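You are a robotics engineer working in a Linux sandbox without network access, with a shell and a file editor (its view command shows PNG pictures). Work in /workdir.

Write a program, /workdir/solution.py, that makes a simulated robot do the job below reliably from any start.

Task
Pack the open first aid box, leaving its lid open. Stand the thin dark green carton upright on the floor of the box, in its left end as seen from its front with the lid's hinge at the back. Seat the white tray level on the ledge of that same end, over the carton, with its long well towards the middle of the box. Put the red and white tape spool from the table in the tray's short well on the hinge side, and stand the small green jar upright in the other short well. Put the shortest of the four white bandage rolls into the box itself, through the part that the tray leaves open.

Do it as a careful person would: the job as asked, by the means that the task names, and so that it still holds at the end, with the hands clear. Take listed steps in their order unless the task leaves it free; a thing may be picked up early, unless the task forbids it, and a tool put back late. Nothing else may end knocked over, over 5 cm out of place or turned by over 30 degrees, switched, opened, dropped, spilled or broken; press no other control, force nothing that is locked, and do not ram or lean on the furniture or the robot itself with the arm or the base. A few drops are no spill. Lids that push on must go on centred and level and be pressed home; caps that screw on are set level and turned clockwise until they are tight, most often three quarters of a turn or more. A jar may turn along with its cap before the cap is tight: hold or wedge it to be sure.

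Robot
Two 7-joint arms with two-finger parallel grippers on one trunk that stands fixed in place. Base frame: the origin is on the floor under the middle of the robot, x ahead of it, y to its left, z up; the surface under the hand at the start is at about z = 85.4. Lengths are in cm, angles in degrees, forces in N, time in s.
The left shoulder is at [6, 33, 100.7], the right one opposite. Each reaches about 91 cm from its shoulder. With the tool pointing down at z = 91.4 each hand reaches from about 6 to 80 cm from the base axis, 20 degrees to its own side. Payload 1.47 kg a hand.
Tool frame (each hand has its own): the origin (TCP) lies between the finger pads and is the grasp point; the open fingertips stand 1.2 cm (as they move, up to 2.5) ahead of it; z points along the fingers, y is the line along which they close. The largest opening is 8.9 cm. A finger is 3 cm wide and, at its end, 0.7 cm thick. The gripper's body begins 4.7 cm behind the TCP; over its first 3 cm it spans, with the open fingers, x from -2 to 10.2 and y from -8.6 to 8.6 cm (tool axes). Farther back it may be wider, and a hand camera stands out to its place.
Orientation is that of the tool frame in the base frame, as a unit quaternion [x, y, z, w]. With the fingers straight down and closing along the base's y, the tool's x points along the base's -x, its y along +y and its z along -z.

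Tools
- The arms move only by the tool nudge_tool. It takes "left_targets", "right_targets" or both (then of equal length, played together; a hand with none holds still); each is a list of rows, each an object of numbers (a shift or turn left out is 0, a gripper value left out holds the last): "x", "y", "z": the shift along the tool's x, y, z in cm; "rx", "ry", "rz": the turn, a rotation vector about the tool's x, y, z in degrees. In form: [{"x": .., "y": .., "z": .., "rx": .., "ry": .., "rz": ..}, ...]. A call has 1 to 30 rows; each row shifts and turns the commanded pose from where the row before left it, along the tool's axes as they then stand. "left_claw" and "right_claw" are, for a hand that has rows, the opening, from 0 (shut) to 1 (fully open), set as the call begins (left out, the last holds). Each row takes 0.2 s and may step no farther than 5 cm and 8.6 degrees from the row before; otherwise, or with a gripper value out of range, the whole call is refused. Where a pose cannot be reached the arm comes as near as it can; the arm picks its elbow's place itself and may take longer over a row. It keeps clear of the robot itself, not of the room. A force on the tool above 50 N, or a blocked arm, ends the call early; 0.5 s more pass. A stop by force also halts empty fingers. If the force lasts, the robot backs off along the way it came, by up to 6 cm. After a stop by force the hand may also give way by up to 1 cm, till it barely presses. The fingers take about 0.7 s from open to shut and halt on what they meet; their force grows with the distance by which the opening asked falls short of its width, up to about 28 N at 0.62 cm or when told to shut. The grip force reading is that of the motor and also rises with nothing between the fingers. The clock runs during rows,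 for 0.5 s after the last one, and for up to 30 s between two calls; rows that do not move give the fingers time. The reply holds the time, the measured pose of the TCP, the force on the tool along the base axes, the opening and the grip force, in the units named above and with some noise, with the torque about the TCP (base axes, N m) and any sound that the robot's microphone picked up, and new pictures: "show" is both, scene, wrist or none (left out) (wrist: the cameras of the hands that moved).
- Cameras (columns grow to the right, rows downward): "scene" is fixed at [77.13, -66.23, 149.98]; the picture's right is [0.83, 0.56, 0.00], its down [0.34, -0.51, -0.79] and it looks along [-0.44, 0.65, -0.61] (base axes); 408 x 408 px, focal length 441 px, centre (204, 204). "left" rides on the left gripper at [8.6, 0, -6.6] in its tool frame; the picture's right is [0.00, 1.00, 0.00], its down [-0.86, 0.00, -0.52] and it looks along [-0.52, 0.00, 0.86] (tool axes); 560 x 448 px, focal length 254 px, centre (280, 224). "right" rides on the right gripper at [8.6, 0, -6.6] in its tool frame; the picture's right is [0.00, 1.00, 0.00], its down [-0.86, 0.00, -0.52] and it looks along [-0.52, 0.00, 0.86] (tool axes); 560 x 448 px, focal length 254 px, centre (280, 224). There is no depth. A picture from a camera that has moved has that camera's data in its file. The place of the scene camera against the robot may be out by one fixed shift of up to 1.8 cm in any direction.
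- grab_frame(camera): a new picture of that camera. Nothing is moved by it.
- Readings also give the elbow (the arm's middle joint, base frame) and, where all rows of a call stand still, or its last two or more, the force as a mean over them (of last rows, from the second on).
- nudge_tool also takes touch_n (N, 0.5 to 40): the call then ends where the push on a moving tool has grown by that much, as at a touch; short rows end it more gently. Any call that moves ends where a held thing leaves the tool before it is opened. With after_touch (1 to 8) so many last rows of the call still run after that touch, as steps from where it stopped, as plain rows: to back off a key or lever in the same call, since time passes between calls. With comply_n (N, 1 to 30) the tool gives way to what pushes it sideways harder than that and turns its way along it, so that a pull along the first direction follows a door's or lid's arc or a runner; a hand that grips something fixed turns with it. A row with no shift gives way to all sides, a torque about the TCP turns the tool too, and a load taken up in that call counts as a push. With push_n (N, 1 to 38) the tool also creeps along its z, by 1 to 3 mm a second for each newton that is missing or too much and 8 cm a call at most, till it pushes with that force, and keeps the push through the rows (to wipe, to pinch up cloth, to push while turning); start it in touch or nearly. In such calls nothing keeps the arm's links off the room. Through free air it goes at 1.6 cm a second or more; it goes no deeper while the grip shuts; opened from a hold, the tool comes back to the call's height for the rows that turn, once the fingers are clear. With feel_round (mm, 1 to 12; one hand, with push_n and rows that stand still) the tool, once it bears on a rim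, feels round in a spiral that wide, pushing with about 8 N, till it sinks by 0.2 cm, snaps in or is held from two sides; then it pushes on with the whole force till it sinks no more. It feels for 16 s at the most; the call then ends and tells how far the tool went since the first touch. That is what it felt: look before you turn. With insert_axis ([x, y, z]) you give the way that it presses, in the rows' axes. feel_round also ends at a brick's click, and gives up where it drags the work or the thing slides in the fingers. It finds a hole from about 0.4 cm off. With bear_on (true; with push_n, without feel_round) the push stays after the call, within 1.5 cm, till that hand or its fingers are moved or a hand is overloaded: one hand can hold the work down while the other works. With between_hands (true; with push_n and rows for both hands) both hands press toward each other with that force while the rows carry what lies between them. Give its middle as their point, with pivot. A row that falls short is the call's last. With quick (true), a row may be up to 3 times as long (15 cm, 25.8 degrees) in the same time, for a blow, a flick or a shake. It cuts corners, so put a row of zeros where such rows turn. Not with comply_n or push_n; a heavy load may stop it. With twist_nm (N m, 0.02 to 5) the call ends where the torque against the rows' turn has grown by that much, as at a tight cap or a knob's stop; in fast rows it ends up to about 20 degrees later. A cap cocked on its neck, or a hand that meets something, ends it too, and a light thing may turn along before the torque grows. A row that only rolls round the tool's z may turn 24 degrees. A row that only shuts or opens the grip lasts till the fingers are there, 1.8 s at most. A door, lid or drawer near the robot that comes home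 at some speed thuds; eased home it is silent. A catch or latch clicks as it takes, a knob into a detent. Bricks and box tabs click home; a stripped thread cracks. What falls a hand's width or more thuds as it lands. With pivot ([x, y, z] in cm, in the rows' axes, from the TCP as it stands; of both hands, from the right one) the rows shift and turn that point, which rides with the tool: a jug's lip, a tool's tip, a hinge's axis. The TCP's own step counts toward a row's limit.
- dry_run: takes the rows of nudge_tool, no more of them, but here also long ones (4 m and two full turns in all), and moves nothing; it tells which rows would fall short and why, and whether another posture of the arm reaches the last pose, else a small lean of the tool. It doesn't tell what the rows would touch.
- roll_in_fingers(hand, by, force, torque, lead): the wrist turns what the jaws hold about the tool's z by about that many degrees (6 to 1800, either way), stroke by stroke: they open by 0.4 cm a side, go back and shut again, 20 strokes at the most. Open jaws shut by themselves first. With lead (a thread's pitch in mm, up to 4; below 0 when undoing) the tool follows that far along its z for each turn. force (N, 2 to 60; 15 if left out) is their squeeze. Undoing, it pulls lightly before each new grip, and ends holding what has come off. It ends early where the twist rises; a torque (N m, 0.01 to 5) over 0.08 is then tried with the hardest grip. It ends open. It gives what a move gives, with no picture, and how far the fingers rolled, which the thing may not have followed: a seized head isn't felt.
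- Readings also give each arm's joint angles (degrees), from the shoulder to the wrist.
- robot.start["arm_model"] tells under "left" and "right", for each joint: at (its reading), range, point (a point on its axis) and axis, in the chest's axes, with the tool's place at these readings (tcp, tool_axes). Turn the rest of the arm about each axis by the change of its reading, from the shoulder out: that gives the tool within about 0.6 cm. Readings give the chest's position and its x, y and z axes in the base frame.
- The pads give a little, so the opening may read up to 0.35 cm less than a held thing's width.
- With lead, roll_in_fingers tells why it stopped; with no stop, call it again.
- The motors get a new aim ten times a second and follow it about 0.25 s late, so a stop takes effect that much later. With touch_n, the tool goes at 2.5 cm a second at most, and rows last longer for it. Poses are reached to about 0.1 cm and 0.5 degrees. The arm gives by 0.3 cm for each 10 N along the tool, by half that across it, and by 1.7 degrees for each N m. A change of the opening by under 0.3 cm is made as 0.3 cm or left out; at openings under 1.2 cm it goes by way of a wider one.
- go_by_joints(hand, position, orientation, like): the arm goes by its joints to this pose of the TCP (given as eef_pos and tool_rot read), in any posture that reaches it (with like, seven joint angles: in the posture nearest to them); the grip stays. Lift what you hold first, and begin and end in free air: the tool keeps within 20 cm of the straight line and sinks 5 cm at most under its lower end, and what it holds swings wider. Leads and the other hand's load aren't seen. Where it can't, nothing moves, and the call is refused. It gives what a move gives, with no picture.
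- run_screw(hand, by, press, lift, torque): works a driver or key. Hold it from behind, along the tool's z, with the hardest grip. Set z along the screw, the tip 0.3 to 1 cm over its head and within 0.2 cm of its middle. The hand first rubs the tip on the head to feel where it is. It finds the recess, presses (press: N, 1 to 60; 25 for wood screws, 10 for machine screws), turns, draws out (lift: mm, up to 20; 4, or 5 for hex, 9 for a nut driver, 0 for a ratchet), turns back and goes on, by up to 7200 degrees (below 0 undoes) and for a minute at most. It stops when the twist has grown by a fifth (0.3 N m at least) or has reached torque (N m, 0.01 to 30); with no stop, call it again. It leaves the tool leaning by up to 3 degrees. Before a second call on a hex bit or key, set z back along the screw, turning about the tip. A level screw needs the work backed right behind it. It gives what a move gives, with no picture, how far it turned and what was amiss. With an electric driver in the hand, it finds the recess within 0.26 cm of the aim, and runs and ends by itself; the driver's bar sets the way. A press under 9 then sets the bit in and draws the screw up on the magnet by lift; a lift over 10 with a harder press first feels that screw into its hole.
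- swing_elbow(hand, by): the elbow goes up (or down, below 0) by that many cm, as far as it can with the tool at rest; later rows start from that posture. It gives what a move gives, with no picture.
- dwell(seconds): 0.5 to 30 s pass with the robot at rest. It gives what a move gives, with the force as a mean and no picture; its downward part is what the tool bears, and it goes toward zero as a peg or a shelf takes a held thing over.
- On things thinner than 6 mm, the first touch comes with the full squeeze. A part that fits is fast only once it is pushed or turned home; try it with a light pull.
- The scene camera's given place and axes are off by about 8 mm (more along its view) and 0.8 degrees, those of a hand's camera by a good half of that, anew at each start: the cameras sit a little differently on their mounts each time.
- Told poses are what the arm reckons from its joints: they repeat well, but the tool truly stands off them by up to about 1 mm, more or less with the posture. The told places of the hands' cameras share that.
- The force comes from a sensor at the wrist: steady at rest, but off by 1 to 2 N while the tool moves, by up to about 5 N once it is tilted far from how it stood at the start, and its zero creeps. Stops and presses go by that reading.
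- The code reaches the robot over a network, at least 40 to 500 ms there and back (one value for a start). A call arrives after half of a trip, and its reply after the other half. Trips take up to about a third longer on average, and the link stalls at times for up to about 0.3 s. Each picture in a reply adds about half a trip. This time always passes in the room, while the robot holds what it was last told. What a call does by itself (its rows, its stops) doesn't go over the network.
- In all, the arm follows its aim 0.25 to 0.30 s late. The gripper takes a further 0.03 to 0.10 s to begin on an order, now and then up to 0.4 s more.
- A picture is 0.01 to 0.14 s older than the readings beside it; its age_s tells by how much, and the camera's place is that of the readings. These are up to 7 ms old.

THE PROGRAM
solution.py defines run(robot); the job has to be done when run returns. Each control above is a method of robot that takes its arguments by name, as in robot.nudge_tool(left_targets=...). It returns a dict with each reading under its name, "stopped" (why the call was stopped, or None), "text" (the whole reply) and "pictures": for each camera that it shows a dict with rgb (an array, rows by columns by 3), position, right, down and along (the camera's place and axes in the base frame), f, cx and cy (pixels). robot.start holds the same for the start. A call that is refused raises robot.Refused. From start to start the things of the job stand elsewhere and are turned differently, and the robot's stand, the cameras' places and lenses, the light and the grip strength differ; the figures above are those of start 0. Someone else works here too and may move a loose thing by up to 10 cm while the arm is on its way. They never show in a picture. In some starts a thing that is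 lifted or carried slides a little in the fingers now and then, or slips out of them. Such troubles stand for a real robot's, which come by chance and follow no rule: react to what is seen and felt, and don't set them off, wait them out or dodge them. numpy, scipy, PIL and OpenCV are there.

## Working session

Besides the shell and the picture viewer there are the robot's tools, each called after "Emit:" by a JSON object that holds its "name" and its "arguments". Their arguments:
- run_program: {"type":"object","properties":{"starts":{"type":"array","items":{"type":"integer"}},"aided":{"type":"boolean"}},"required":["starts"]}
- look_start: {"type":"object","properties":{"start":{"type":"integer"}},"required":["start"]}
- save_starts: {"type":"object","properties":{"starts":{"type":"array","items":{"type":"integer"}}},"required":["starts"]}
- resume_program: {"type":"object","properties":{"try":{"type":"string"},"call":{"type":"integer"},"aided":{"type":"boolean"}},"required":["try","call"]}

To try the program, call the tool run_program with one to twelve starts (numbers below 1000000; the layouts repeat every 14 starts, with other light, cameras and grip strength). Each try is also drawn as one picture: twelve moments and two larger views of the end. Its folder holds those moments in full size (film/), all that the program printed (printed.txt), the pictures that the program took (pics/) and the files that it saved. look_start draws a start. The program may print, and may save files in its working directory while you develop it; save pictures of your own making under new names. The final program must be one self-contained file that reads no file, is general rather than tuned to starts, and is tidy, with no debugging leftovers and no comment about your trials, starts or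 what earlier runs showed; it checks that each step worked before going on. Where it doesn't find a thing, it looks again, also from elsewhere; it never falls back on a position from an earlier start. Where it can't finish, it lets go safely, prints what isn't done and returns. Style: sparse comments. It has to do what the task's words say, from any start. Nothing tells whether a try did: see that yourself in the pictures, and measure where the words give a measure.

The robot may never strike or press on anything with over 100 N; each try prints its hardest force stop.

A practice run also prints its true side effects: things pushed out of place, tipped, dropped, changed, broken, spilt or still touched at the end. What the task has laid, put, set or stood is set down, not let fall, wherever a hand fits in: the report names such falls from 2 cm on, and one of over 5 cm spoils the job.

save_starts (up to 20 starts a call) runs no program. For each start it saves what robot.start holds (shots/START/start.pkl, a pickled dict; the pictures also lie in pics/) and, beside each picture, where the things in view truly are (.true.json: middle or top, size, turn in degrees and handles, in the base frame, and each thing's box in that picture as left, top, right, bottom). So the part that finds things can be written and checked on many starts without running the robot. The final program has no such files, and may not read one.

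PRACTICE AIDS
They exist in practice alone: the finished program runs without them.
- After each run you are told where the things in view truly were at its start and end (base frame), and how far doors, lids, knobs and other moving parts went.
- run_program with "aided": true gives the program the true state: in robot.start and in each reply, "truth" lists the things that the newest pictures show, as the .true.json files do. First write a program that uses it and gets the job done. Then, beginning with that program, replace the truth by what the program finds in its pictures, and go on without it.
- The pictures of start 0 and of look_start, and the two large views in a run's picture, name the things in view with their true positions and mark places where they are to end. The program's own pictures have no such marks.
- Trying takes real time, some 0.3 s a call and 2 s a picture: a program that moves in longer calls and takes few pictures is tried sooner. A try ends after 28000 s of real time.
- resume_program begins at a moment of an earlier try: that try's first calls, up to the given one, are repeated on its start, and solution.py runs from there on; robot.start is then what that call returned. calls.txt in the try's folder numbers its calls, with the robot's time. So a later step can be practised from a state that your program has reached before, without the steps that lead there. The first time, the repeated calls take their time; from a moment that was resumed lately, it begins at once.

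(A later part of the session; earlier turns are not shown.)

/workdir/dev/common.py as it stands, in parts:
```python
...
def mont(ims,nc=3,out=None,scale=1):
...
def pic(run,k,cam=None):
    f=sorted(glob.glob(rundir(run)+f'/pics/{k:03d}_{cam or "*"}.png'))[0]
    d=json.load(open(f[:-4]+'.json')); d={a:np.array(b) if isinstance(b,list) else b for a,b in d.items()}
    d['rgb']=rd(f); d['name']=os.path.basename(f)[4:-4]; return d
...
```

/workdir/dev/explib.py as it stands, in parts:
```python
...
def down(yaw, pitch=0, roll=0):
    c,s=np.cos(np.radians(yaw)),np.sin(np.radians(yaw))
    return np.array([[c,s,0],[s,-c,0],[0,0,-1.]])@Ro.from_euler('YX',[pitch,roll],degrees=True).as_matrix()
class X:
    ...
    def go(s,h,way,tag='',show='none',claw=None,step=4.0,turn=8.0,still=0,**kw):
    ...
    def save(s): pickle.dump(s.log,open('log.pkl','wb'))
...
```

View /workdir/dev/v/a.png

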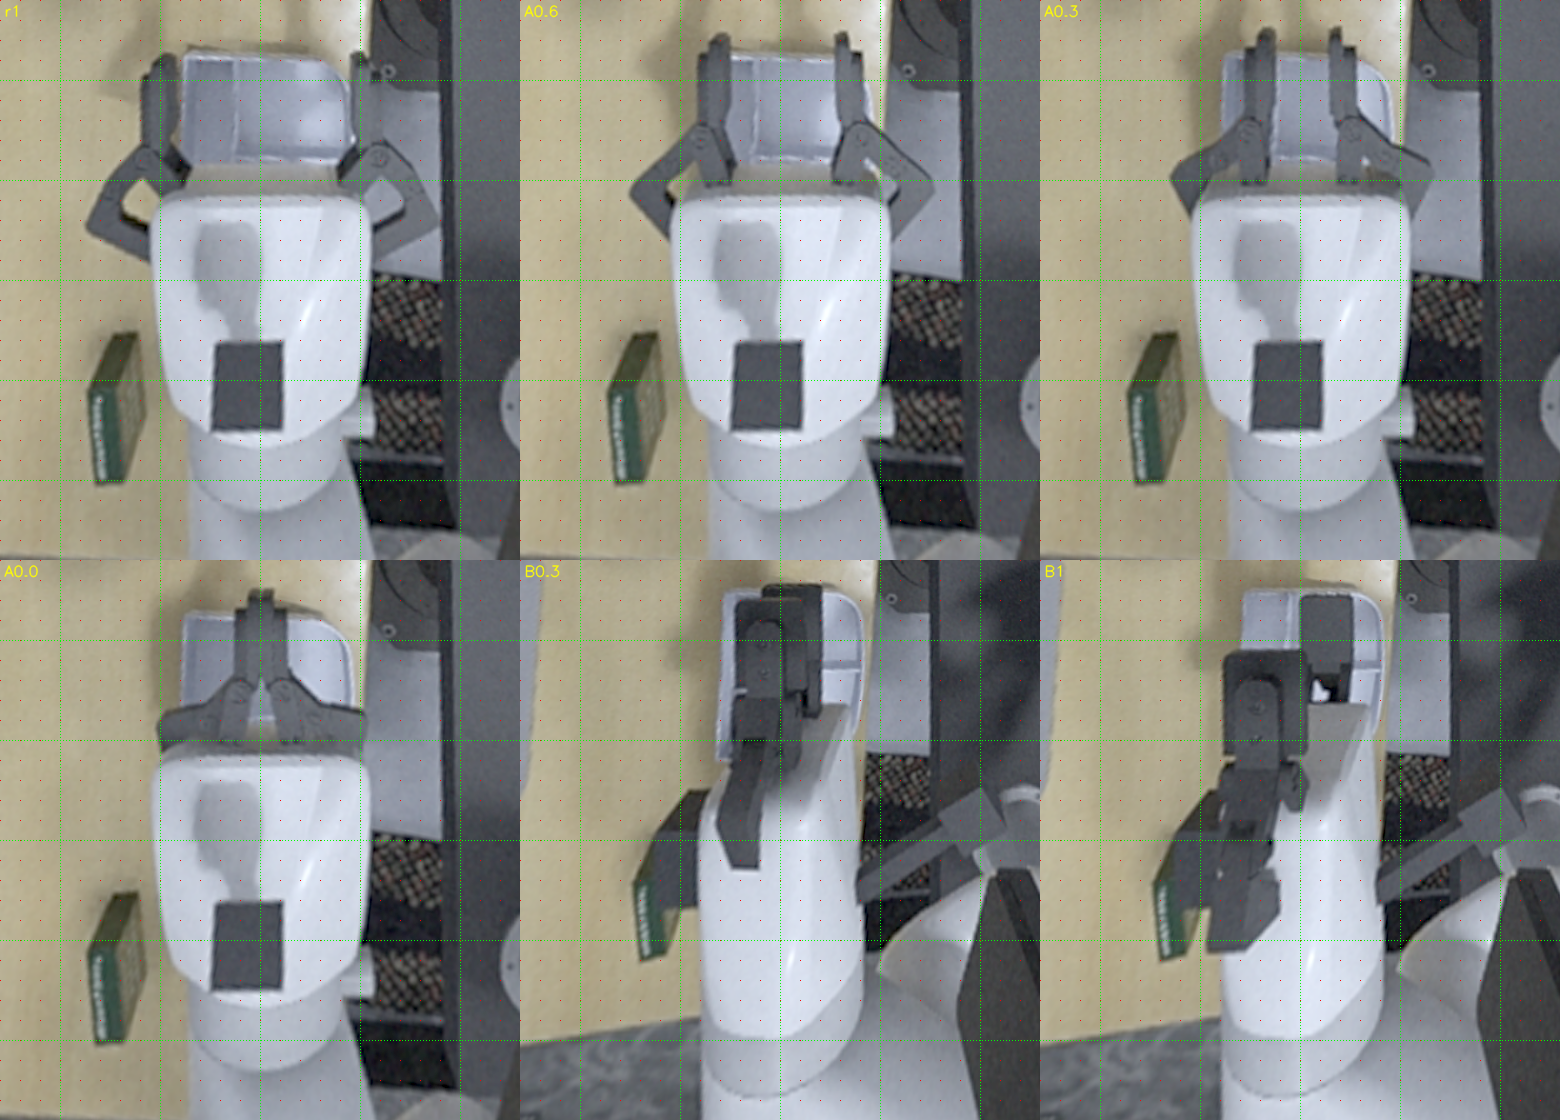

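```bash
cd /workdir/dev; cat > ba.py <<'E'
# feature based hand-eye check
from common import *
from scipy.optimize import least_squares
from scipy.spatial.transform import Rotation as Ro
np.set_printoptions(precision=3,suppress=True,linewidth=200)
def feats(p):
    g=cv2.cvtColor(p['rgb'],cv2.COLOR_RGB2GRAY)
    m=np.full(g.shape,255,'u1'); m[262:,:200]=0; m[262:,365:]=0; m[430:]=0
    k,d=cv2.SIFT_create(contrastThreshold=0.008,enable_precise_upscale=True).detectAndCompute(g,m)
    return np.array([a.pt for a in k]),d
def rays(p,uv,x):
    R=np.c_[p['right'],p['down'],p['along']]
    o=p['position']+R@x[:3]; R=R@Ro.from_rotvec(x[3:6],degrees=True).as_matrix()
    q=(uv-[p['cx']-.5,p['cy']-.5])/(p['f']+x[6]); q=q*(1+x[7]*.01*(q**2).sum(1,keepdims=True))
    d=np.c_[q,np.ones(len(q))]@R.T
    return o,d/np.linalg.norm(d,axis=1,keepdims=True)
def epi(a,b,ua,ub,x):
    o,d=rays(a,ua,x); O,D=rays(b,ub,x); t=O-o
    return (np.cross(d,D)@t)/np.sqrt((np.cross(t,d)**2).sum(1)+(np.cross(t,D)**2).sum(1))*254
def calib(P):
    F=[feats(p) for p in P]; M=[]
    for i in range(len(P)):
        for j in range(i):
            m=[(a.queryIdx,a.trainIdx) for a,b in cv2.BFMatcher().knnMatch(F[i][1],F[j][1],k=2) if a.distance<.7*b.distance]
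            if not m: continue
            m=np.array(m); ua,ub=F[i][0][m[:,0]],F[j][0][m[:,1]]
            ok=abs(epi(P[i],P[j],ua,ub,np.zeros(8)))<8
            if ok.sum(): M.append((P[i],P[j],ua[ok],ub[ok]))
    f=lambda x:np.concatenate([epi(*m,x) for m in M]+[x*.1])
    x=np.zeros(8)
    for s in (2,1,.4): r=least_squares(f,x,loss='cauchy',f_scale=s); x=r.x
    print(len(r.fun),np.median(abs(r.fun)),x,np.sqrt(np.diag(np.linalg.inv(r.jac.T@r.jac)))*.4)
    return x
if __name__=='__main__':
    calib([pic(2,k,'left') for k in (0,3,4,6,7,9,10,12,13,15,16,18)])
    calib([pic(2,k,'right') for k in (0,2,22,23,24,26,27,28)])
E
python3 ba.py; python3 -c "
from common import *
a=pic(2,12)['rgb']; b=pic(2,15)['rgb']
f=lambda i:cv2.resize(np.clip((i.astype('f4')-60)*2.2,0,255).astype('u1'),None,fx=5,fy=5,interpolation=cv2.INTER_CUBIC)
mont([f(a[160:320,270:430]),f(b[0:160,270:430])],2,'v/a.png')"
```

```text
653 0.13867838980339453 [ 0.043  0.058 -0.272  0.163 -0.245  0.338 -0.599 -0.041] [0.008 0.024 0.058 0.032 0.016 0.037 0.407 0.131]
230 0.38564336666743276 [ 0.105  0.112  0.442  0.165 -0.1    0.128  2.217 -0.155] [0.04  0.245 0.383 0.068 0.066 0.071 0.749 0.313]
```

View /workdir/dev/v/a.png

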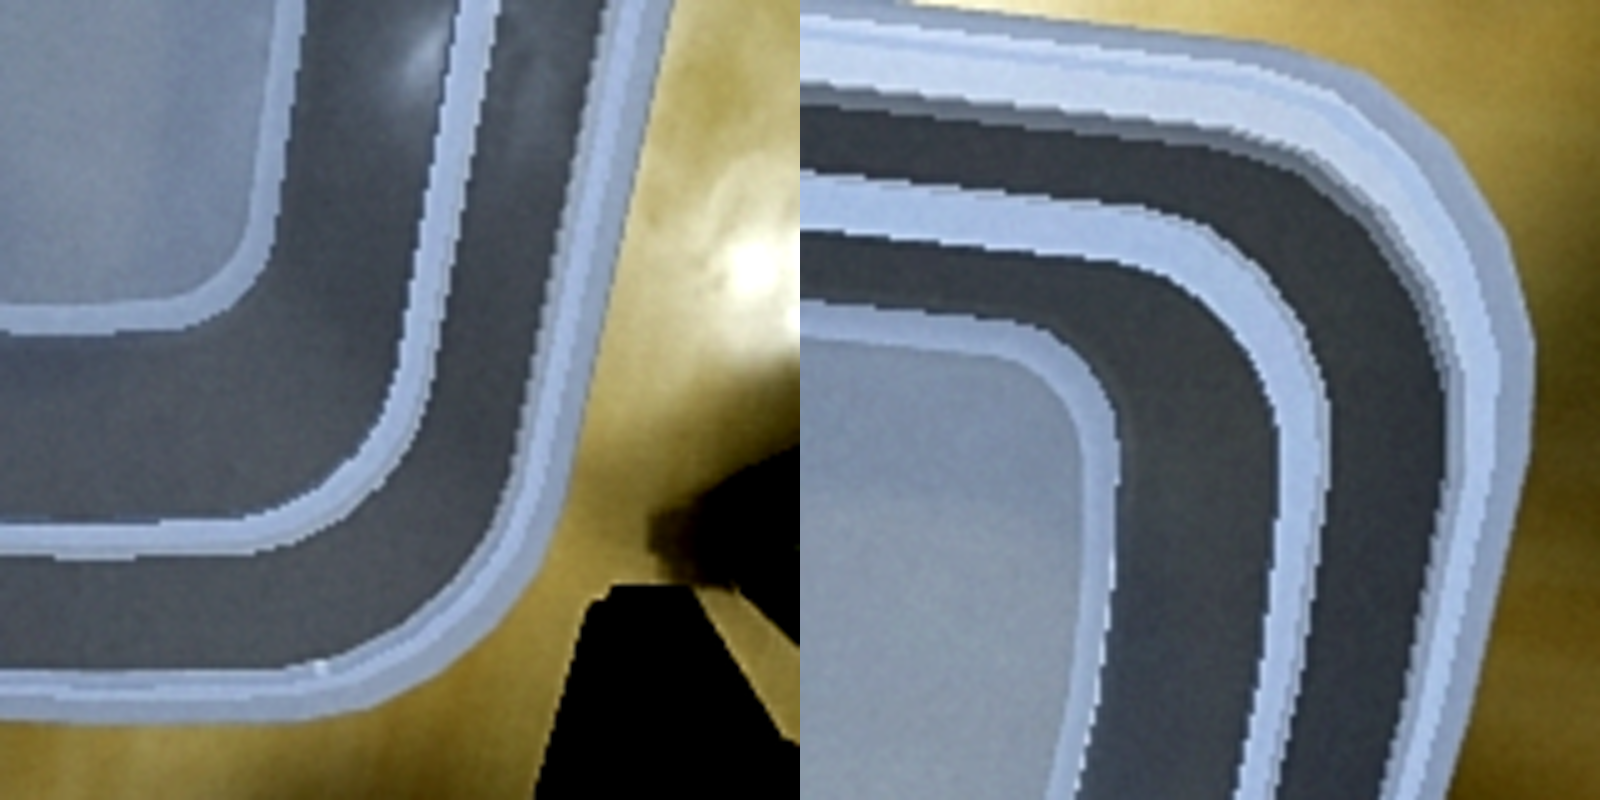

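```bash
cd /workdir/dev; cat > learn.py <<'E'
from common import *
from scipy.optimize import least_squares
from scipy.spatial.transform import Rotation as Ro
np.set_printoptions(precision=3,suppress=True,linewidth=200)
def quarter(a,b,r,e):
    t=np.radians(np.linspace(0,90,9))
    v=np.r_[np.linspace(.25,b-r,9)[:-1],b-r+r*np.sin(t),np.full(16,b)]
    u=np.r_[np.full(8,a),a-r+r*np.cos(t),np.linspace(a-r,.25,17)[1:]]
    return np.c_[u-e*(v/b)**2*np.minimum(u/(a-r),1),v]
def ring(a,b,r,e,z):
    q=quarter(a,b,r,e); o=np.r_[q,q[::-1]*[-1,1],-q,q[::-1]*[1,-1]]
    t=np.roll(o,-1,0)-np.roll(o,1,0)
    return np.c_[o,np.full(len(o),z)],np.c_[t/np.linalg.norm(t,axis=1,keepdims=True),np.zeros(len(o))]
def tray(a,b,r,e,z,c):
    q=quarter(a+c,b,r,e); o=np.r_[q[::-1]*[-1,1],-q]+[c,0]; t=np.gradient(o,axis=0)
    v=np.linspace(-b+.3,b-.3,25); o=np.r_[o,np.c_[v*0+c,v]]; t=np.r_[t,np.c_[v*0,v*0+1]]
    return np.c_[o,np.full(len(o),z)],np.c_[t/np.linalg.norm(t,axis=1,keepdims=True),np.zeros(len(o))]
def cam(p,x):
    R=np.c_[p['right'],p['down'],p['along']]
    return p['position']+R@x[:3],R@Ro.from_rotvec(x[3:6],degrees=True).as_matrix()
def pr(p,x,X):
    o,R=cam(p,x); q=(X-o)@R
    return q[:,:2]/np.maximum(q[:,2:],.5)*p['f']+[p['cx']-.5,p['cy']-.5]
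def Rz(a): return Ro.from_euler('z',a,degrees=True).as_matrix()
P=[pic(2,k,'left') for k in (0,3,4,6,7,9,10,12,13,15,16,18)]+[pic(2,k,'right') for k in (0,2,22,27,28)]
for p in P:
    f=p['rgb'].astype('f4'); p['ch']=[f.mean(2),f[...,2]-.7*f[...,0]]
    p['free']=cv2.erode((f.max(2)>55).astype('u1'),np.ones((9,9),'u1'))
names=['rim_out','rim_in','ledge_out','ledge_in','floor_out','floor_in','tray_out','tray_in','tray_floor']
chan=[1,0,0,0,0,0,1,0,0]; pol=[1,-1,1,-1,1,-1,1,-1,1]
x=np.r_[0.04,.06,-.27,.16,-.25,.34, .1,.1,.2,.16,-.1,.13, 56.9,-6.77,84.8,-95, 31.1,-7.6,36,
 13.7,8.3,3.4,.8,12.0, 12.9,7.6,2.8,.8,12.55, 12.7,7.4,2.8,.8,9.25, 12.15,6.8,2.4,.8,9.25, 11.8,6.5,2.2,.8,.7, 11.2,5.9,2,.8,.3,
 6.3,7.4,2.8,.8,3.1,6.35, 6.1,7.2,2.6,.8,3.1,6.15, 5.85,6.9,2.4,.8,.3,6.0]
def models(x):
    B=(x[12:15],Rz(x[15])); T=(np.r_[x[16:18],x[14]],Rz(x[18]))
    return [(ring(*x[19+5*i:24+5*i]),B) for i in range(6)]+[(tray(*x[49+6*i:55+6*i]),T) for i in range(3)]
def cx(p,x): return x[:6] if p['name']=='left' else x[6:12]
x0=x.copy()
for reach in (5,4,3,2,2):
    O=[]
    for p in P:
        for m,((X,T),(o,R)) in enumerate(models(x)):
            W=X@R.T+o; uv=pr(p,cx(p,x),W); t=pr(p,cx(p,x),W+.01*T@R.T)-uv; t/=np.linalg.norm(t,axis=1,keepdims=True)
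            n=np.c_[t[:,1],-t[:,0]]
            c=(cam(p,cx(p,x))[0]-o)@R
            ok=(uv>6).all(1)&(uv<[553,441]).all(1)
            if 2<=m<6:
                k=X+(c-X)*((12.55-X[:,2:])/(c[2]-X[:,2:])); ok&=(abs(k[:,0])<12.3)&(abs(k[:,1])<7.5)
            if m in(1,8): ok&=np.cross(T,c-X)[:,2]>1
            if m in(0,6): ok&=np.cross(T,c-X)[:,2]>-1
            s=np.arange(-reach-1,reach+1.01,.5)
            prof=np.mean([cv2.remap(p['ch'][chan[m]],(uv[:,None]+t[:,None]*w+n[:,None]*s[None,:,None]).astype('f4'),None,cv2.INTER_CUBIC) for w in(-1.5,0,1.5)],0)
            g=(prof[:,3:]-prof[:,:-3])*pol[m]; k=g[:,1:-1].argmax(1)+1; i=np.arange(len(g))
            a,b,c_=g[i,k-1],g[i,k],g[i,k+1]; ok&=(b>3)&(b>=a)&(b>=c_)
            d=s[k]+.75+.25*(a-c_)/np.minimum(a-2*b+c_,-1e-3)
            ij=np.clip(uv,0,[559,447]).astype(int); ok&=p['free'][ij[:,1],ij[:,0]]>0
            if ok.any(): O.append((p,m,np.nonzero(ok)[0],(uv+n*d[:,None])[ok],n[ok]))
    def res(x):
        M=models(x); W=[X@R.T+o for (X,T),(o,R) in M]
        return [((pr(p,cx(p,x),W[m][i])-h)*n).sum(1) for p,m,i,h,n in O]
    r=least_squares(lambda x:np.concatenate(res(x)+[(x-x0)*.3,[(x[14]-84.82)*10]*100]),x,loss='cauchy',f_scale=.5,max_nfev=15); x=r.x
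    print(reach,len(r.fun),np.median(abs(r.fun)))
print(x[:6],x[6:12],x[12:19])
rs=res(x)
for m,nm in enumerate(names):
    e=np.concatenate([r for r,o in zip(rs,O) if o[1]==m])
    print(nm,x[19+5*m:24+5*m] if m<6 else x[49+6*(m-6):55+6*(m-6)],len(e),np.median(abs(e)).round(2))
ims=[]
for p in P:
    e=np.concatenate([r for r,o in zip(rs,O) if o[0] is p]+[[0]]); print(p['name'],len(e),np.median(abs(e)).round(2),end='; ')
    im=cv2.resize(p['rgb'],None,fx=1.5,fy=1.5)
    for r,o in zip(rs,O):
        if o[0] is p:
            for h,n,e in zip(o[3],o[4],r): cv2.line(im,tuple(((h+.5)*1.5).astype(int)),tuple(((h+.5+n*e*5)*1.5).astype(int)),(255,0,0))
    ims.append(im)
mont([ims[i] for i in (2,5,7,16)],2,'v/a.png')
E
time python3 learn.py
```

```text
5 7421 0.1872554057019855
4 7685 0.1889566652555626
3 7648 0.1934103290301908
2 7511 0.18407340253571688
2 7506 0.18358527330028118
[ 0.033  0.049 -0.292  0.181 -0.214  0.346] [ 0.399  0.426  0.526  0.013 -0.525 -0.097] [ 56.92   -6.675  84.82  -95.306  31.061  -7.533  35.513]
rim_out [13.669  8.286  2.984  0.903 12.348] 779 0.2
rim_in [13.02   7.654  2.687  0.914 12.091] 895 0.23
ledge_out [12.702  7.323  2.478  0.893  9.377] 946 0.18
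ledge_in [12.163  6.788  2.143  0.889  9.307] 959 0.17
floor_out [11.764  6.374  1.882  0.904  0.498] 893 0.2
floor_in [11.209  5.835  1.562  0.89   0.112] 859 0.15
tray_out [6.285 7.416 2.529 0.904 3.213 6.368] 596 0.19
tray_in [6.087 7.2   2.377 0.873 3.217 6.167] 854 0.24
tray_floor [5.768 6.88  2.208 0.875 0.387 5.862] 558 0.17
left 523 0.14; left 269 0.12; left 252 0.13; left 176 0.23; left 244 0.18; left 933 0.17; left 880 0.14; left 512 0.17; left 749 0.17; left 606 0.23; left 39 0.21; left 23 0.45; right 492 0.2; right 389 0.27; right 16 1.25; right 739 0.25; right 514 0.62; 
real	0m17.005s
user	0m24.831s
sys	0m0.264s
```

View /workdir/dev/v/a.png

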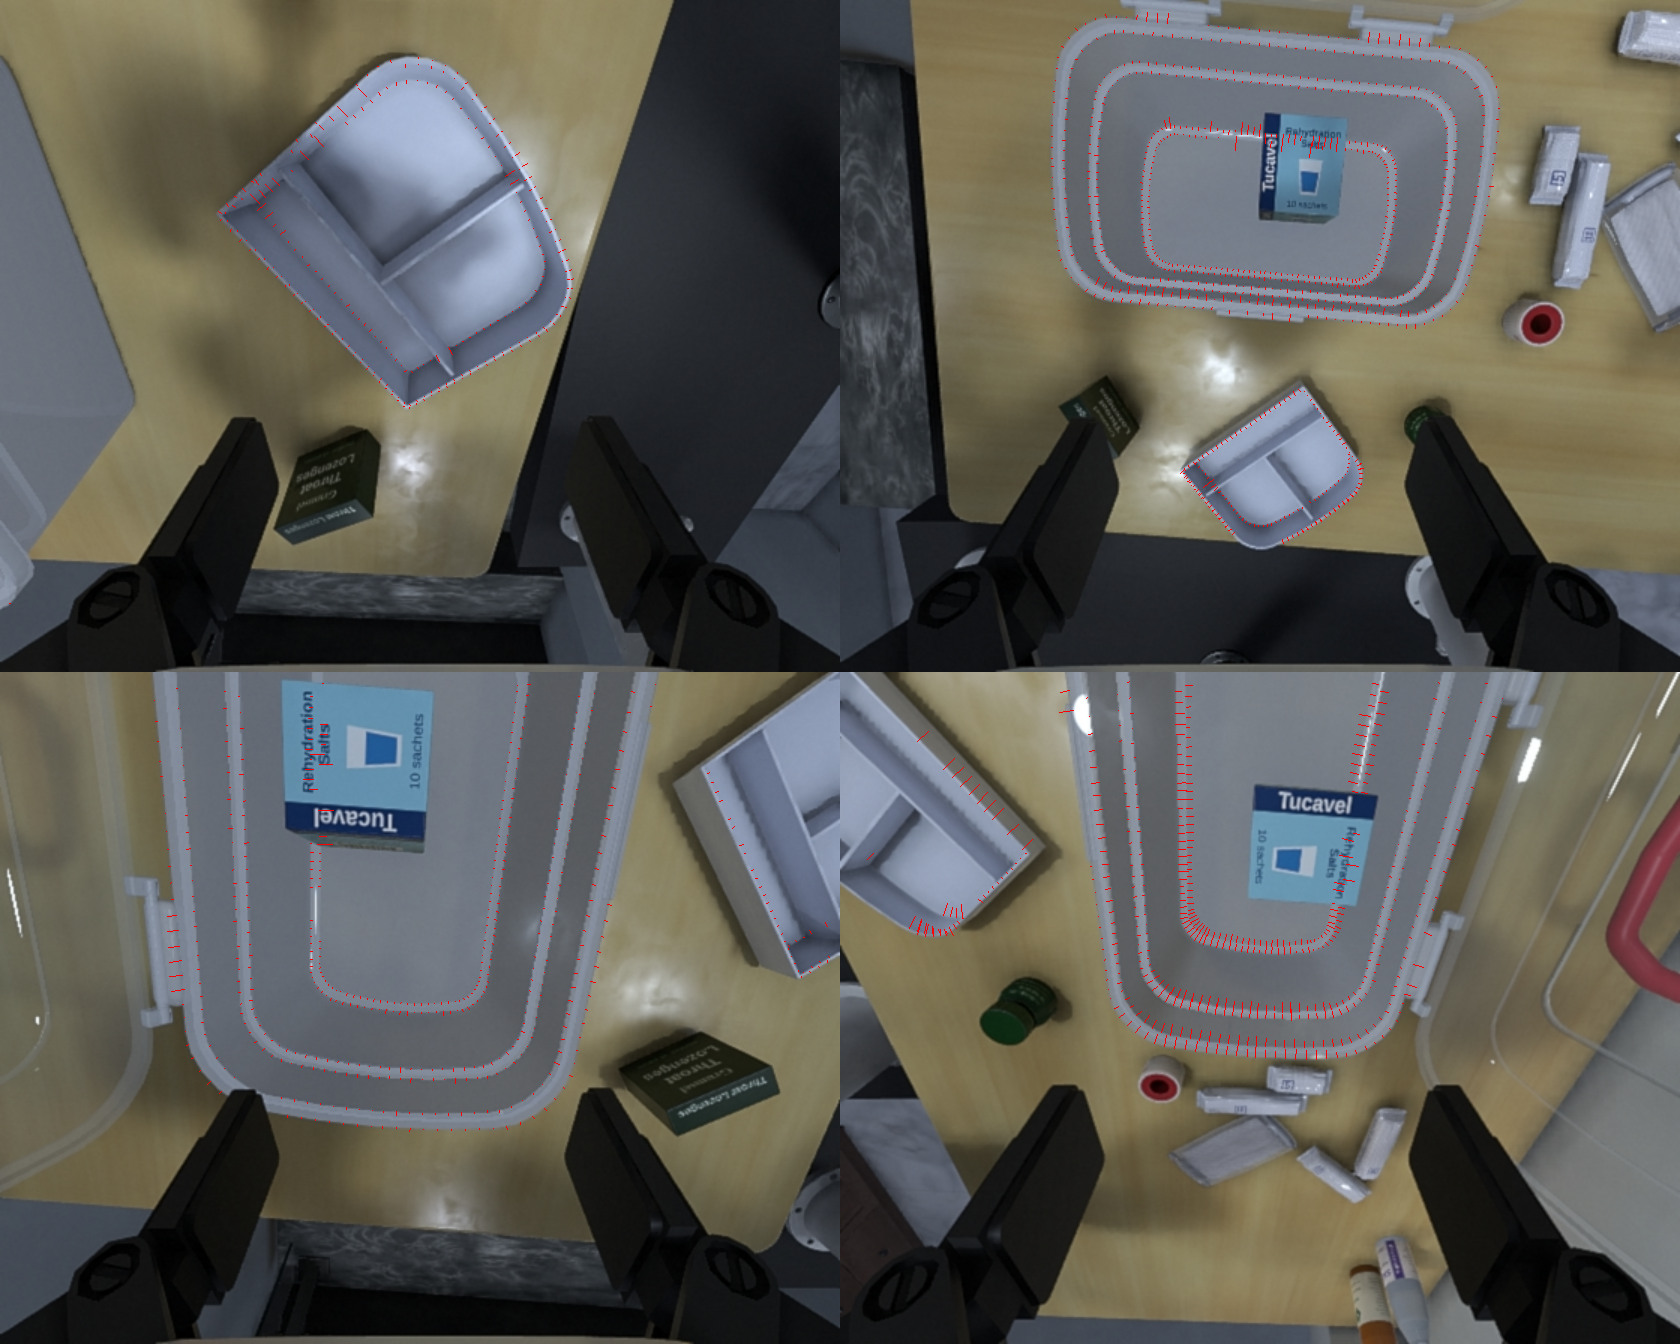

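```bash
cd /workdir; cat dev/explib.py - > solution.py <<'E'
def run(robot):
    x=X(robot)
    try: body(x,robot)
    finally: x.save()
def Rz(a): return Ro.from_euler('z',a,degrees=True).as_matrix()
Z=np.array([0,0,1.])
def body(x,robot):
    L='left';Rt='right'
    T={}
    def upd(n=None):
        for t in x.r.get('truth',[]): T[t['name']]=t
        if n: print('   ',{k:v for k,v in T[n].items() if k not in('box','size')})
    upd()
    z0=T['first aid box']['foot_top_z'][0]; by=T['first aid box']['yaw']; by=-95.3
    bo=np.array([56.92,-6.72,z0])
    B=lambda u,v,z:bo+Rz(by)@[u,v,z]
    def joints(h,p,R,like):
        x.r=robot.go_by_joints(hand=h,position=list(map(float,p)),orientation=Ro.from_matrix(R).as_quat().tolist(),like=like); print(x.r['text'])
    def pp(h,n,p,R,w0,w1,q,Q,w2,top):
        x.go(h,[(np.r_[p[:2],z0+22],R),(p+8*Z,R)],n+' pre','wrist',claw=w0/8.9,still=1)
        x.go(h,[(p,R)],n+' down','wrist',step=1.5)
        x.go(h,[],n+' close','wrist',claw=w1/8.9,still=4); upd(n)
        x.go(h,[(np.r_[p[:2],z0+top],R)],n+' lift','wrist',step=2.5); upd(n)
        x.go(h,[(np.r_[q[:2],z0+top],Q)],n+' carry','both',step=3,still=1); upd(n)
        x.go(h,[(q+1.0*Z,Q)],n+' lower','both',step=1,touch_n=5); upd(n)
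        x.go(h,[(q-.6*Z,Q)],n+' touch','wrist',step=.15,touch_n=3); upd(n)
        x.go(h,[],n+' open','both',claw=w2/8.9,still=3); upd(n)
        x.go(h,[(np.r_[q[:2],z0+20],Q)],n+' up','wrist',step=2); upd(n)
    joints(Rt,(35,-32,110),down(20),[0,0,0,90,0,90,-20])
    x.go(L,[((35,10,112),down(-130))])
    c=T['dark green carton']
    pp(L,'dark green carton',np.r_[c['centre'][:2],z0+6.1],down(c['yaw']-90),5,1.9,B(-6.3,0,6.4),down(by),3,21)
    c=T['white tray']
    x.go(L,[((35,0,108),down(-20))])
    pp(L,'white tray',np.r_[31.08,-7.56,z0+3.3],down(35.5),3,0,B(-6.2,0,9.3+3.3),down(by),2,18)
    x.go(L,[((35,32,112),down(-60))])
    c=T['tape spool']
    G=lambda p,R:(np.array(p)-R[:,2]*1.3,R)
    pp(Rt,'tape spool',*G(np.r_[c['centre'][:2],z0+1.95],down(0,20)),6.5,3.6,*G(B(-7.9,3.6,9.6+1.95),down(by+90,20)),4.8,18)
    c=T['green balm jar']
    pp(Rt,'green balm jar',*G(np.r_[c['centre'][:2],z0+2.5],down(0,20)),6.5,3.6,*G(B(-7.9,-3.6,9.6+2.5),down(by+90,20)),4.9,18.5)
    c=T['short bandage roll']
    pp(Rt,'short bandage roll',*G(np.r_[c['centre'][:2],z0+1.85],down(-6,15)),3.0,1.5,*G(B(7.8,-1,2.3),down(by+15,15)),2.7,19)
    upd('bandage roll')
    x.go(Rt,[((35,-22,116),down(0,20))])
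E
```

```text
(no output)
```

Emit:
{"name": "run_program", "arguments": {"starts": [3], "aided": true}}

```text
start 3: the program ran to its end; ended at 134 s after 50 calls; force stops 0; side effects: lozenge carton was dropped, not set down; picture: runs/004_start3/film.png
truly, at the start (base frame, cm): dark green carton middle [37.5, 9.2, 87.9], turned -62.0 degrees; left end of the first aid box top [57.5, -0.6, 85.1], turned -95.0 degrees; white tray middle [31.1, -7.6, 86.4], turned 36.0 degrees; first aid box ledge top [57.5, -0.5, 94.1], turned -95.0 degrees; tape spool middle [46.2, -31.8, 86.2], turned -75.0 degrees; tray's back well top [27.7, -5.7, 85.1], turned 36.0 degrees; green balm jar middle [35.3, -22.8, 87.3], turned -95.0 degrees; tray's front well top [31.8, -11.4, 85.1], turned 36.0 degrees; short bandage roll middle [60.1, -32.3, 86.1]; first aid box middle [57.2, -6.8, 91.1], turned -95.0 degrees; balm jar lid middle [35.3, -22.8, 89.5], turned -95.0 degrees; light blue carton middle [59.1, -9.2, 88.4], turned -94.0 degrees; red latch middle [73.0, -8.2, 113.0], turned to -20.0 degrees (shut 0.0, open 80.0); first aid box lid middle [72.4, -8.2, 104.1], turned to 115.0 degrees (shut 0.0, open 115.0)
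truly, at the end (base frame, cm): dark green carton middle [38.4, 10.4, 87.9], turned -80.0 degrees; white tray middle [57.4, -0.5, 95.6], turned -97.0 degrees; first aid box ledge top [57.3, -0.5, 94.1], turned -97.0 degrees; tape spool middle [61.2, 0.9, 95.7], turned -82.0 degrees; tray's back well top [61.1, 0.7, 94.3], turned -97.0 degrees; green balm jar middle [53.9, 1.7, 96.8], turned -106.0 degrees; tray's front well top [54.1, 1.5, 94.3], turned -97.0 degrees; short bandage roll middle [55.2, -14.5, 86.4]; first aid box middle [56.9, -6.8, 91.1], turned -97.0 degrees; balm jar lid middle [53.9, 1.7, 99.0], turned -106.0 degrees; bandage roll middle [55.1, -35.4, 86.1]; light blue carton middle [59.1, -8.9, 88.4], turned -97.0 degrees; white tape cover middle [61.2, 0.9, 95.7], turned -82.0 degrees; first aid box lid middle [72.0, -8.5, 104.1], turned to 115.0 degrees (shut 0.0, open 115.0); gauze packet middle [52.7, -44.2, 85.3]; red carrying handle middle [72.2, -8.5, 101.3], turned to 0.2 degrees (shut 0.0, open 90.0)
truly, parts that move: red latch turns from 0 (shut) to 80 (open) degrees: -20 at the start, -20 to -20 on the way, -20 at the end; first aid box lid turns from 0 (shut) to 115 (open) degrees: 115 at the start, 115 to 115 on the way, 115 at the end; red carrying handle turns from 0 (shut) to 90 (open) degrees: 0 at the start, 0 to 0.2 on the way, 0.2 at the end
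2, 0.1, 110.1, -2.0, 55.2, 8.5]
    {'name': 'short bandage roll', 'centre': [60.1, -32.4, 101.9], 'corners': [[62.9, -32.1, 102.3], [57.5, -31.4, 102.3], [57.4, -32.5, 101.5], [62.8, -33.2, 101.4]], 'top_z': 103.1}
short bandage roll carry right t 117.7 err [-0.02  0.05 -0.01] [-0.26  0.04  0.11] stop None w 1.92 14.4 [-0.6, 0.6, -0.4] [18.0, 13.2, 11.1, 89.3, -17.0, 83.3, 111.9]
    {'name': 'short bandage roll', 'centre': [55.1, -14.4, 102.0], 'corners': [[56.2, -17.0, 102.3], [55.4, -11.7, 102.4], [54.3, -11.9, 101.5], [55.0, -17.2, 101.5]], 'top_z': 103.1}
short bandage roll lower right t 124.3 err [-0.04 -0.04  1.4 ] [ 0.26 -0.25  0.08] stop stopped in row 15 (right hand): the force on the tool changed by as much as was asked; the commanded pose now lies on the row's line, as far along as the tool got w 1.92 14.3 [-0.2, 0.3, -0.3] [17.7, 17.1, 9.9, 105.4, -19.1, 63.3, 117.0]
    {'name': 'short bandage roll', 'centre': [55.0, -14.4, 88.9], 'corners': [[56.2, -17.1, 89.3], [55.4, -11.7, 89.4], [54.2, -11.9, 88.5], [55.0, -17.3, 88.4]], 'top_z': 90.1}
short bandage roll touch right t 126.0 err [0.03 0.08 2.92] [ 0.51 -0.3   0.16] stop stopped in row 3 (right hand): the force on the tool changed by as much as was asked; the commanded pose now lies on the row's line, as far along as the tool got w 1.92 13.9 [-1.1, -0.2, 1.0] [17.7, 17.2, 9.9, 105.4, -19.0, 63.1, 116.9]
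    {'name': 'short bandage roll', 'centre': [55.1, -14.3, 88.9], 'corners': [[56.2, -17.0, 89.2], [55.4, -11.6, 89.3], [54.3, -11.8, 88.5], [55.1, -17.2, 88.3]], 'top_z': 90.1}
short bandage roll open right t 127.7 [ 55.19 -14.01  90.73] w 2.67 0.1 [1.0, 0.9, 1.8] None
    {'name': 'short bandage roll', 'centre': [55.3, -14.5, 86.4], 'corners': [[57.5, -15.9, 86.1], [55.7, -12.0, 86.1], [53.5, -13.1, 86.6], [56.0, -17.2, 85.9]], 'top_z': 87.6}
short bandage roll up right t 130.3 err [-0.14  0.02 -0.04] [ 0.09 -0.14 -0.27] stop None w 2.72 0.0 [-0.7, 0.6, -0.5] [18.8, 12.7, 10.2, 88.4, -16.4, 84.3, 111.7]
    {'name': 'short bandage roll', 'centre': [55.2, -14.5, 86.4], 'corners': [[57.4, -15.9, 86.2], [55.6, -12.0, 86.1], [53.4, -13.1, 86.6], [55.0, -16.9, 86.5]], 'top_z': 87.6}
    {'name': 'bandage roll', 'centre': [55.1, -35.4, 86.1], 'corners': [[60.3, -35.8, 85.5], [50.3, -33.6, 85.5], [50.0, -35.0, 86.6], [60.0, -37.2, 86.6]], 'top_z': 87.3}
 right t 133.6 err [-0.02 -0.01 -0.02] [-0.13 -0.15  0.09] stop None w 2.72 0.0 [1.0, 0.3, -0.7] [29.7, -45.1, -1.1, 128.3, -10.6, 79.3, 29.1]
```

```bash
cd /workdir; grep -v '^\(left\|right\|chest\)_\? \?' runs/004_start3/printed.txt | sed "s/'name': '[a-z ]*', //; s/the commanded pose now lies on the row's line, as far along as the tool got//; s/dark green //; s/green balm //; s/short bandage //" | cut -c1-330 | head -72
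```

```text
time: 3.4
 left t 5.6 err [0.05 0.   0.03] [ 0.1  -0.21  0.05] stop None w 8.88 0.1 [-0.5, 0.2, 0.1] [30.5, -20.1, 6.3, 111.8, 2.0, 88.1, -93.5]
carton pre left t 7.6 err [-0.13 -0.02 -0.07] [ 0.14  0.39 -0.23] stop None w 5.0 0.0 [0.2, 0.2, 0.2] [33.4, -15.0, 3.5, 128.9, 1.1, 66.4, -115.9]
carton down left t 9.7 err [ 0.08 -0.06  0.03] [-0.08 -0.14 -0.09] stop None w 5.0 0.0 [-0.1, 0.3, 0.1] [33.2, -10.0, 3.7, 137.8, 0.8, 52.0, -115.7]
carton close left t 11.8 [37.55  9.13 90.92] w 2.2 6.9 [0.2, 0.1, 0.1] None
    {'centre': [37.5, 9.1, 88.0], 'yaw': -62.0, 'tilt': 1, 'foot_top_z': [84.8, 91.1]}
carton lift left t 13.9 err [ 0.02  0.08 -0.1 ] [-0.14  0.08 -0.23] stop stopped in row 6 (left hand): the held thing left the tool; the commanded pose is now the measured one w 1.81 0.1 [0.0, 0.2, -0.2] [33.1, -16.6, 3.3, 119.2, 1.1, 77.3, -116.2]
    {'centre': [38.4, 10.4, 88.0], 'yaw': -80.0, 'tilt': 0, 'foot_top_z': [84.8, 91.1]}
carton carry left t 16.7 err [-0.07 -0.02 -0.04] [0.   0.   0.03] stop None w 1.81 0.1 [0.4, 0.2, -0.1] [32.1, 30.6, 1.6, 60.4, -0.9, 89.1, -61.7]
    {'centre': [38.4, 10.4, 87.9], 'yaw': -80.0, 'tilt': 0, 'foot_top_z': [84.8, 91.0]}
carton lower left t 23.2 err [0.02 0.01 0.02] [0.   0.   0.03] stop None w 1.81 0.1 [0.0, 0.2, 0.1] [31.2, 30.4, 2.4, 82.9, -1.4, 66.8, -61.4]
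    {'centre': [38.4, 10.4, 87.9], 'yaw': -80.0, 'tilt': 0, 'foot_top_z': [84.8, 91.0]}
carton touch left t 26.4 err [ 0.02  0.02 -0.03] [0.   0.   0.03] stop None w 1.81 0.1 [0.5, 0.1, 0.0] [31.1, 31.1, 2.5, 84.6, -1.5, 64.5, -61.4]
    {'centre': [38.4, 10.4, 87.9], 'yaw': -80.0, 'tilt': 0, 'foot_top_z': [84.8, 91.0]}
carton open left t 28.1 [57.53 -0.44 90.58] w 3.0 0.0 [0.5, 0.2, 0.3] None
    {'centre': [38.4, 10.4, 87.9], 'yaw': -80.0, 'tilt': 0, 'foot_top_z': [84.8, 91.0]}
carton up left t 30.9 err [ 0.01  0.05 -0.01] [0.   0.   0.03] stop None w 3.0 0.0 [0.1, 0.2, 0.0] [30.9, 30.2, 3.4, 62.6, -1.8, 87.3, -61.4]
    {'centre': [38.4, 10.4, 87.9], 'yaw': -80.0, 'tilt': 0, 'foot_top_z': [84.8, 91.0]}
 left t 34.0 err [-0.04 -0.09  0.02] [-0.06 -0.34  0.08] stop None w 3.0 0.0 [0.0, 0.0, -0.2] [41.6, -7.9, 6.7, 106.9, 0.7, 80.7, 28.3]
white tray pre left t 37.0 err [-0.02  0.07 -0.02] [0.29 0.21 0.03] stop None w 3.0 0.0 [0.1, 0.2, -0.1] [43.1, 1.9, 15.3, 115.8, -0.6, 62.6, 94.3]
white tray down left t 39.1 err [ 0.04 -0.08 -0.08] [-0.03  0.11  0.14] stop None w 3.0 0.0 [0.4, 0.1, 0.0] [43.2, 7.9, 15.4, 122.8, -2.6, 49.6, 95.7]
white tray close left t 41.2 [31.11 -7.58 88.1 ] w 0.28 25.0 [0.2, 0.3, 0.1] None
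    {'centre': [31.1, -7.6, 86.4], 'yaw': 35.0, 'tilt': 0, 'foot_top_z': [84.8, 88.0]}
white tray lift left t 43.3 err [-0.08  0.03  0.02] [-0.03  0.11  0.03] stop None w 0.28 24.8 [0.1, 0.0, -0.7] [42.2, -0.5, 16.0, 107.4, 0.3, 73.1, 93.7]
    {'centre': [31.0, -7.6, 101.1], 'yaw': 35.0, 'tilt': 0, 'foot_top_z': [99.6, 102.7]}
white tray carry left t 47.8 err [ 0.09 -0.03  0.07] [-0.01 -0.16  0.11] stop None w 0.28 24.5 [0.2, 0.0, -0.5] [26.8, 29.6, 9.5, 67.1, -4.8, 83.4, -59.6]
    {'centre': [57.6, -0.6, 101.2], 'yaw': -95.0, 'tilt': 0, 'foot_top_z': [99.6, 102.8]}
white tray lower left t 50.6 err [-0.03 -0.   -0.06] [-0.01 -0.16  0.11] stop None w 0.28 24.7 [-0.1, -0.1, -0.2] [26.3, 28.9, 9.6, 75.6, -4.9, 75.7, -59.3]
    {'centre': [57.4, -0.6, 96.6], 'yaw': -95.0, 'tilt': 0, 'foot_top_z': [95.0, 98.2]}
white tray touch left t 53.8 err [-0.   -0.    0.48] [ 0.07 -0.25 -0.38] stop stopped in row 11 (left hand): the force on the tool changed by as much as was asked;  w 0.28 25.2 [0.4, 0.2, 0.4] [26.1, 29.1, 9.7, 76.9, -5.1, 74.3, -59.7]
    {'centre': [57.5, -0.6, 95.6], 'yaw': -96.0, 'tilt': 0, 'foot_top_z': [94.0, 97.1]}
white tray open left t 55.5 [57.49 -0.54 97.28] w 2.0 0.0 [0.2, 0.3, 0.1] None
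    {'centre': [57.5, -0.6, 95.6], 'yaw': -96.0, 'tilt': 0, 'foot_top_z': [94.0, 97.2]}
white tray up left t 57.5 err [ 0.01  0.01 -0.04] [-0.24  0.09  0.11] stop None w 2.0 0.2 [0.1, -0.2, 0.1] [26.7, 30.5, 10.0, 62.5, -4.8, 87.4, -59.6]
    {'centre': [57.5, -0.6, 95.6], 'yaw': -96.0, 'tilt': 0, 'foot_top_z': [94.0, 97.2]}
 left t 60.6 err [-0.01  0.    0.15] [-0.03  0.41  0.16] stop None w 2.0 0.0 [0.4, -0.2, 0.0] [8.9, -34.9, -4.5, 122.5, -2.6, 92.7, -54.7]
tape spool pre right t 63.1 err [-0.03  0.01  0.02] [ 0.04  0.08 -0.23] stop None w 6.48 0.0 [1.0, 0.4, -0.9] [11.3, -27.2, -9.3, 150.6, -8.4, 36.6, 8.3]
tape spool down right t 65.2 err [ 0.04 -0.05 -0.04] [-0.06  0.08  0.34] stop None w 6.48 0.1 [1.0, 0.3, -0.9] [10.9, -16.8, -10.3, 157.4, -9.0, 19.5, 8.1]
tape spool close right t 67.3 [ 45.78 -31.85  87.96] w 4.07 16.2 [1.0, 0.2, -0.9] None
    {'centre': [46.2, -31.8, 86.2], 'yaw': -75.0, 'tilt': 0, 'foot_top_z': [84.8, 87.6]}
tape spool lift right t 69.4 err [-0.09  0.06  0.06] [ 0.13 -0.15 -0.09] stop None w 4.07 15.9 [1.1, 0.5, -1.0] [12.4, -31.5, -8.9, 142.1, -7.8, 49.3, 8.2]
    {'centre': [46.1, -31.7, 101.1], 'yaw': -76.0, 'tilt': 0, 'foot_top_z': [99.7, 102.5]}
tape spool carry right t 73.0 err [ 0.05 -0.01 -0.15] [ 0.02  0.06 -0.05] stop None w 4.07 15.9 [0.8, 0.2, -1.1] [25.9, 21.8, 12.4, 84.3, -20.6, 60.7, 50.2]
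    {'centre': [61.2, 0.9, 100.8], 'yaw': -81.0, 'tilt': 0, 'foot_top_z': [99.5, 102.2]}
tape spool lower right t 75.6 err [-0.01 -0.01  0.02] [-0.08  0.06 -0.18] stop None w 4.07 16.3 [0.9, 0.4, -1.0] [25.9, 22.7, 11.8, 89.5, -21.8, 54.9, 52.1]
    {'centre': [61.2, 0.8, 96.8], 'yaw': -81.0, 'tilt': 0, 'foot_top_z': [95.4, 98.1]}
tape spool touch right t 78.7 err [0.08 0.01 0.54] [ 0.04  0.06 -0.16] stop stopped in row 11 (right hand): the force on the tool changed by as much as was asked;  w 4.07 16.3 [0.7, 0.3, -0.3] [25.9, 23.2, 11.6, 90.5, -22.1, 53.4, 52.6]
    {'centre': [61.2, 0.9, 95.7], 'yaw': -81.0, 'tilt': 0, 'foot_top_z': [94.3, 97.1]}
tape spool open right t 80.4 [60.87  0.87 97.51] w 4.8 0.0 [0.8, 0.5, -0.8] None
    {'centre': [61.2, 0.9, 95.7], 'yaw': -81.0, 'tilt': 0, 'foot_top_z': [94.3, 97.0]}
tape spool up right t 82.3 err [-0.09 -0.01 -0.1 ] [ 0.02 -0.06  0.53] stop None w 4.8 0.0 [1.0, 0.4, -1.1] [26.1, 21.2, 12.4, 81.9, -19.8, 63.4, 48.7]
    {'centre': [61.2, 0.9, 95.7], 'yaw': -81.0, 'tilt': 0, 'foot_top_z': [94.3, 97.0]}
jar pre right t 85.8 err [-0.09  0.05  0.13] [-0.05  0.19 -0.36] stop None w 6.52 0.0 [0.9, 0.3, -0.9] [22.4, -49.8, 2.0, 162.4, -8.5, 49.6, 28.9]
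jar down right t 87.9 err [-0.03  0.01  0.04] [ 0.   -0.15  0.  ] stop None w 6.52 0.0 [1.0, 0.5, -1.0] [19.9, -41.2, 3.3, 172.4, -10.7, 30.6, 31.1]
jar close right t 90.0 [ 34.83 -22.79  88.59] w 4.24 19.1 [1.0, 0.6, -0.9] None
    {'centre': [35.2, -22.8, 87.4], 'yaw': -95.0, 'tilt': 0, 'foot_top_z': [84.8, 89.9]}
jar lift right t 92.1 err [ 0.03 -0.02 -0.1 ] [ 0.09 -0.04  0.13] stop None w 4.24 19.7 [1.0, 0.4, -2.0] [23.1, -51.2, 1.3, 152.4, -7.9, 60.5, 26.8]
    {'centre': [35.3, -22.8, 102.0], 'yaw': -95.0, 'tilt': 0, 'foot_top_z': [99.5, 104.5]}
jar carry right t 95.4 err [ 0.04  0.07 -0.08] [-0.14  0.06  0.15] stop None w 4.2 18.6 [1.0, 0.6, -1.8] [23.3, 11.3, 19.4, 97.8, -21.4, 59.4, 56.0]
    {'centre': [54.0, 1.6, 101.9], 'yaw': -104.0, 'tilt': 0, 'foot_top_z': [99.4, 104.4]}
jar lower right t 98.1 err [-0.02  0.   -0.03] [-0.14  0.06  0.15] stop None w 4.2 18.6 [0.8, 0.4, -1.7] [23.4, 12.5, 18.8, 102.9, -23.2, 53.5, 58.4]
    {'centre': [54.0, 1.5, 97.8], 'yaw': -104.0, 'tilt': 0, 'foot_top_z': [95.3, 100.3]}
jar touch right t 101.2 err [-0.02  0.01  0.63] [-0.17  0.07 -0.32] stop stopped in row 10 (right hand): the force on the tool changed by as much as was asked;  w 4.2 18.6 [0.8, 0.5, -0.5] [23.6, 13.1, 18.6, 103.7, -23.9, 52.4, 59.6]
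    {'centre': [54.0, 1.5, 96.8], 'yaw': -105.0, 'tilt': 0, 'foot_top_z': [94.3, 99.3]}
jar open right t 102.9 [53.6   1.53 98.15] w 4.89 0.1 [0.9, 0.5, -0.8] None
    {'centre': [54.0, 1.6, 96.8], 'yaw': -105.0, 'tilt': 0, 'foot_top_z': [94.3, 99.3]}
jar up right t 104.7 err [-0.07 -0.04 -0.04] [ 0.32 -0.18  0.12] stop None w 4.89 0.1 [1.0, 0.5, -1.2] [23.3, 10.3, 19.2, 96.7, -20.3, 60.8, 55.0]
    {'centre': [54.0, 1.6, 96.8], 'yaw': -105.0, 'tilt': 0, 'foot_top_z': [94.3, 99.3]}
roll pre right t 108.2 err [-0.03 -0.09 -0.01] [-0.21  0.05 -0.27] stop None w 2.95 0.0 [0.7, 0.6, -0.9] [1.5, 3.5, -0.1, 118.9, -3.1, 42.8, 9.6]
roll down right t 110.3 err [0.02 0.09 0.01] [0.19 0.27 0.25] stop None w 2.95 0.1 [0.9, 0.2, -0.9] [1.3, 10.5, -0.1, 124.4, -3.0, 30.5, 9.4]
roll close right t 112.2 [ 59.76 -32.18  87.96] w 1.92 13.6 [0.7, 0.3, -0.7] None
    {'centre': [60.1, -32.3, 86.1], 'corners': [[62.9, -33.1, 85.6], [62.9, -31.9, 86.5], [57.6, -31.3, 86.6], [57.5, -32.4, 85.7]], 'top_z': 87.3}
```

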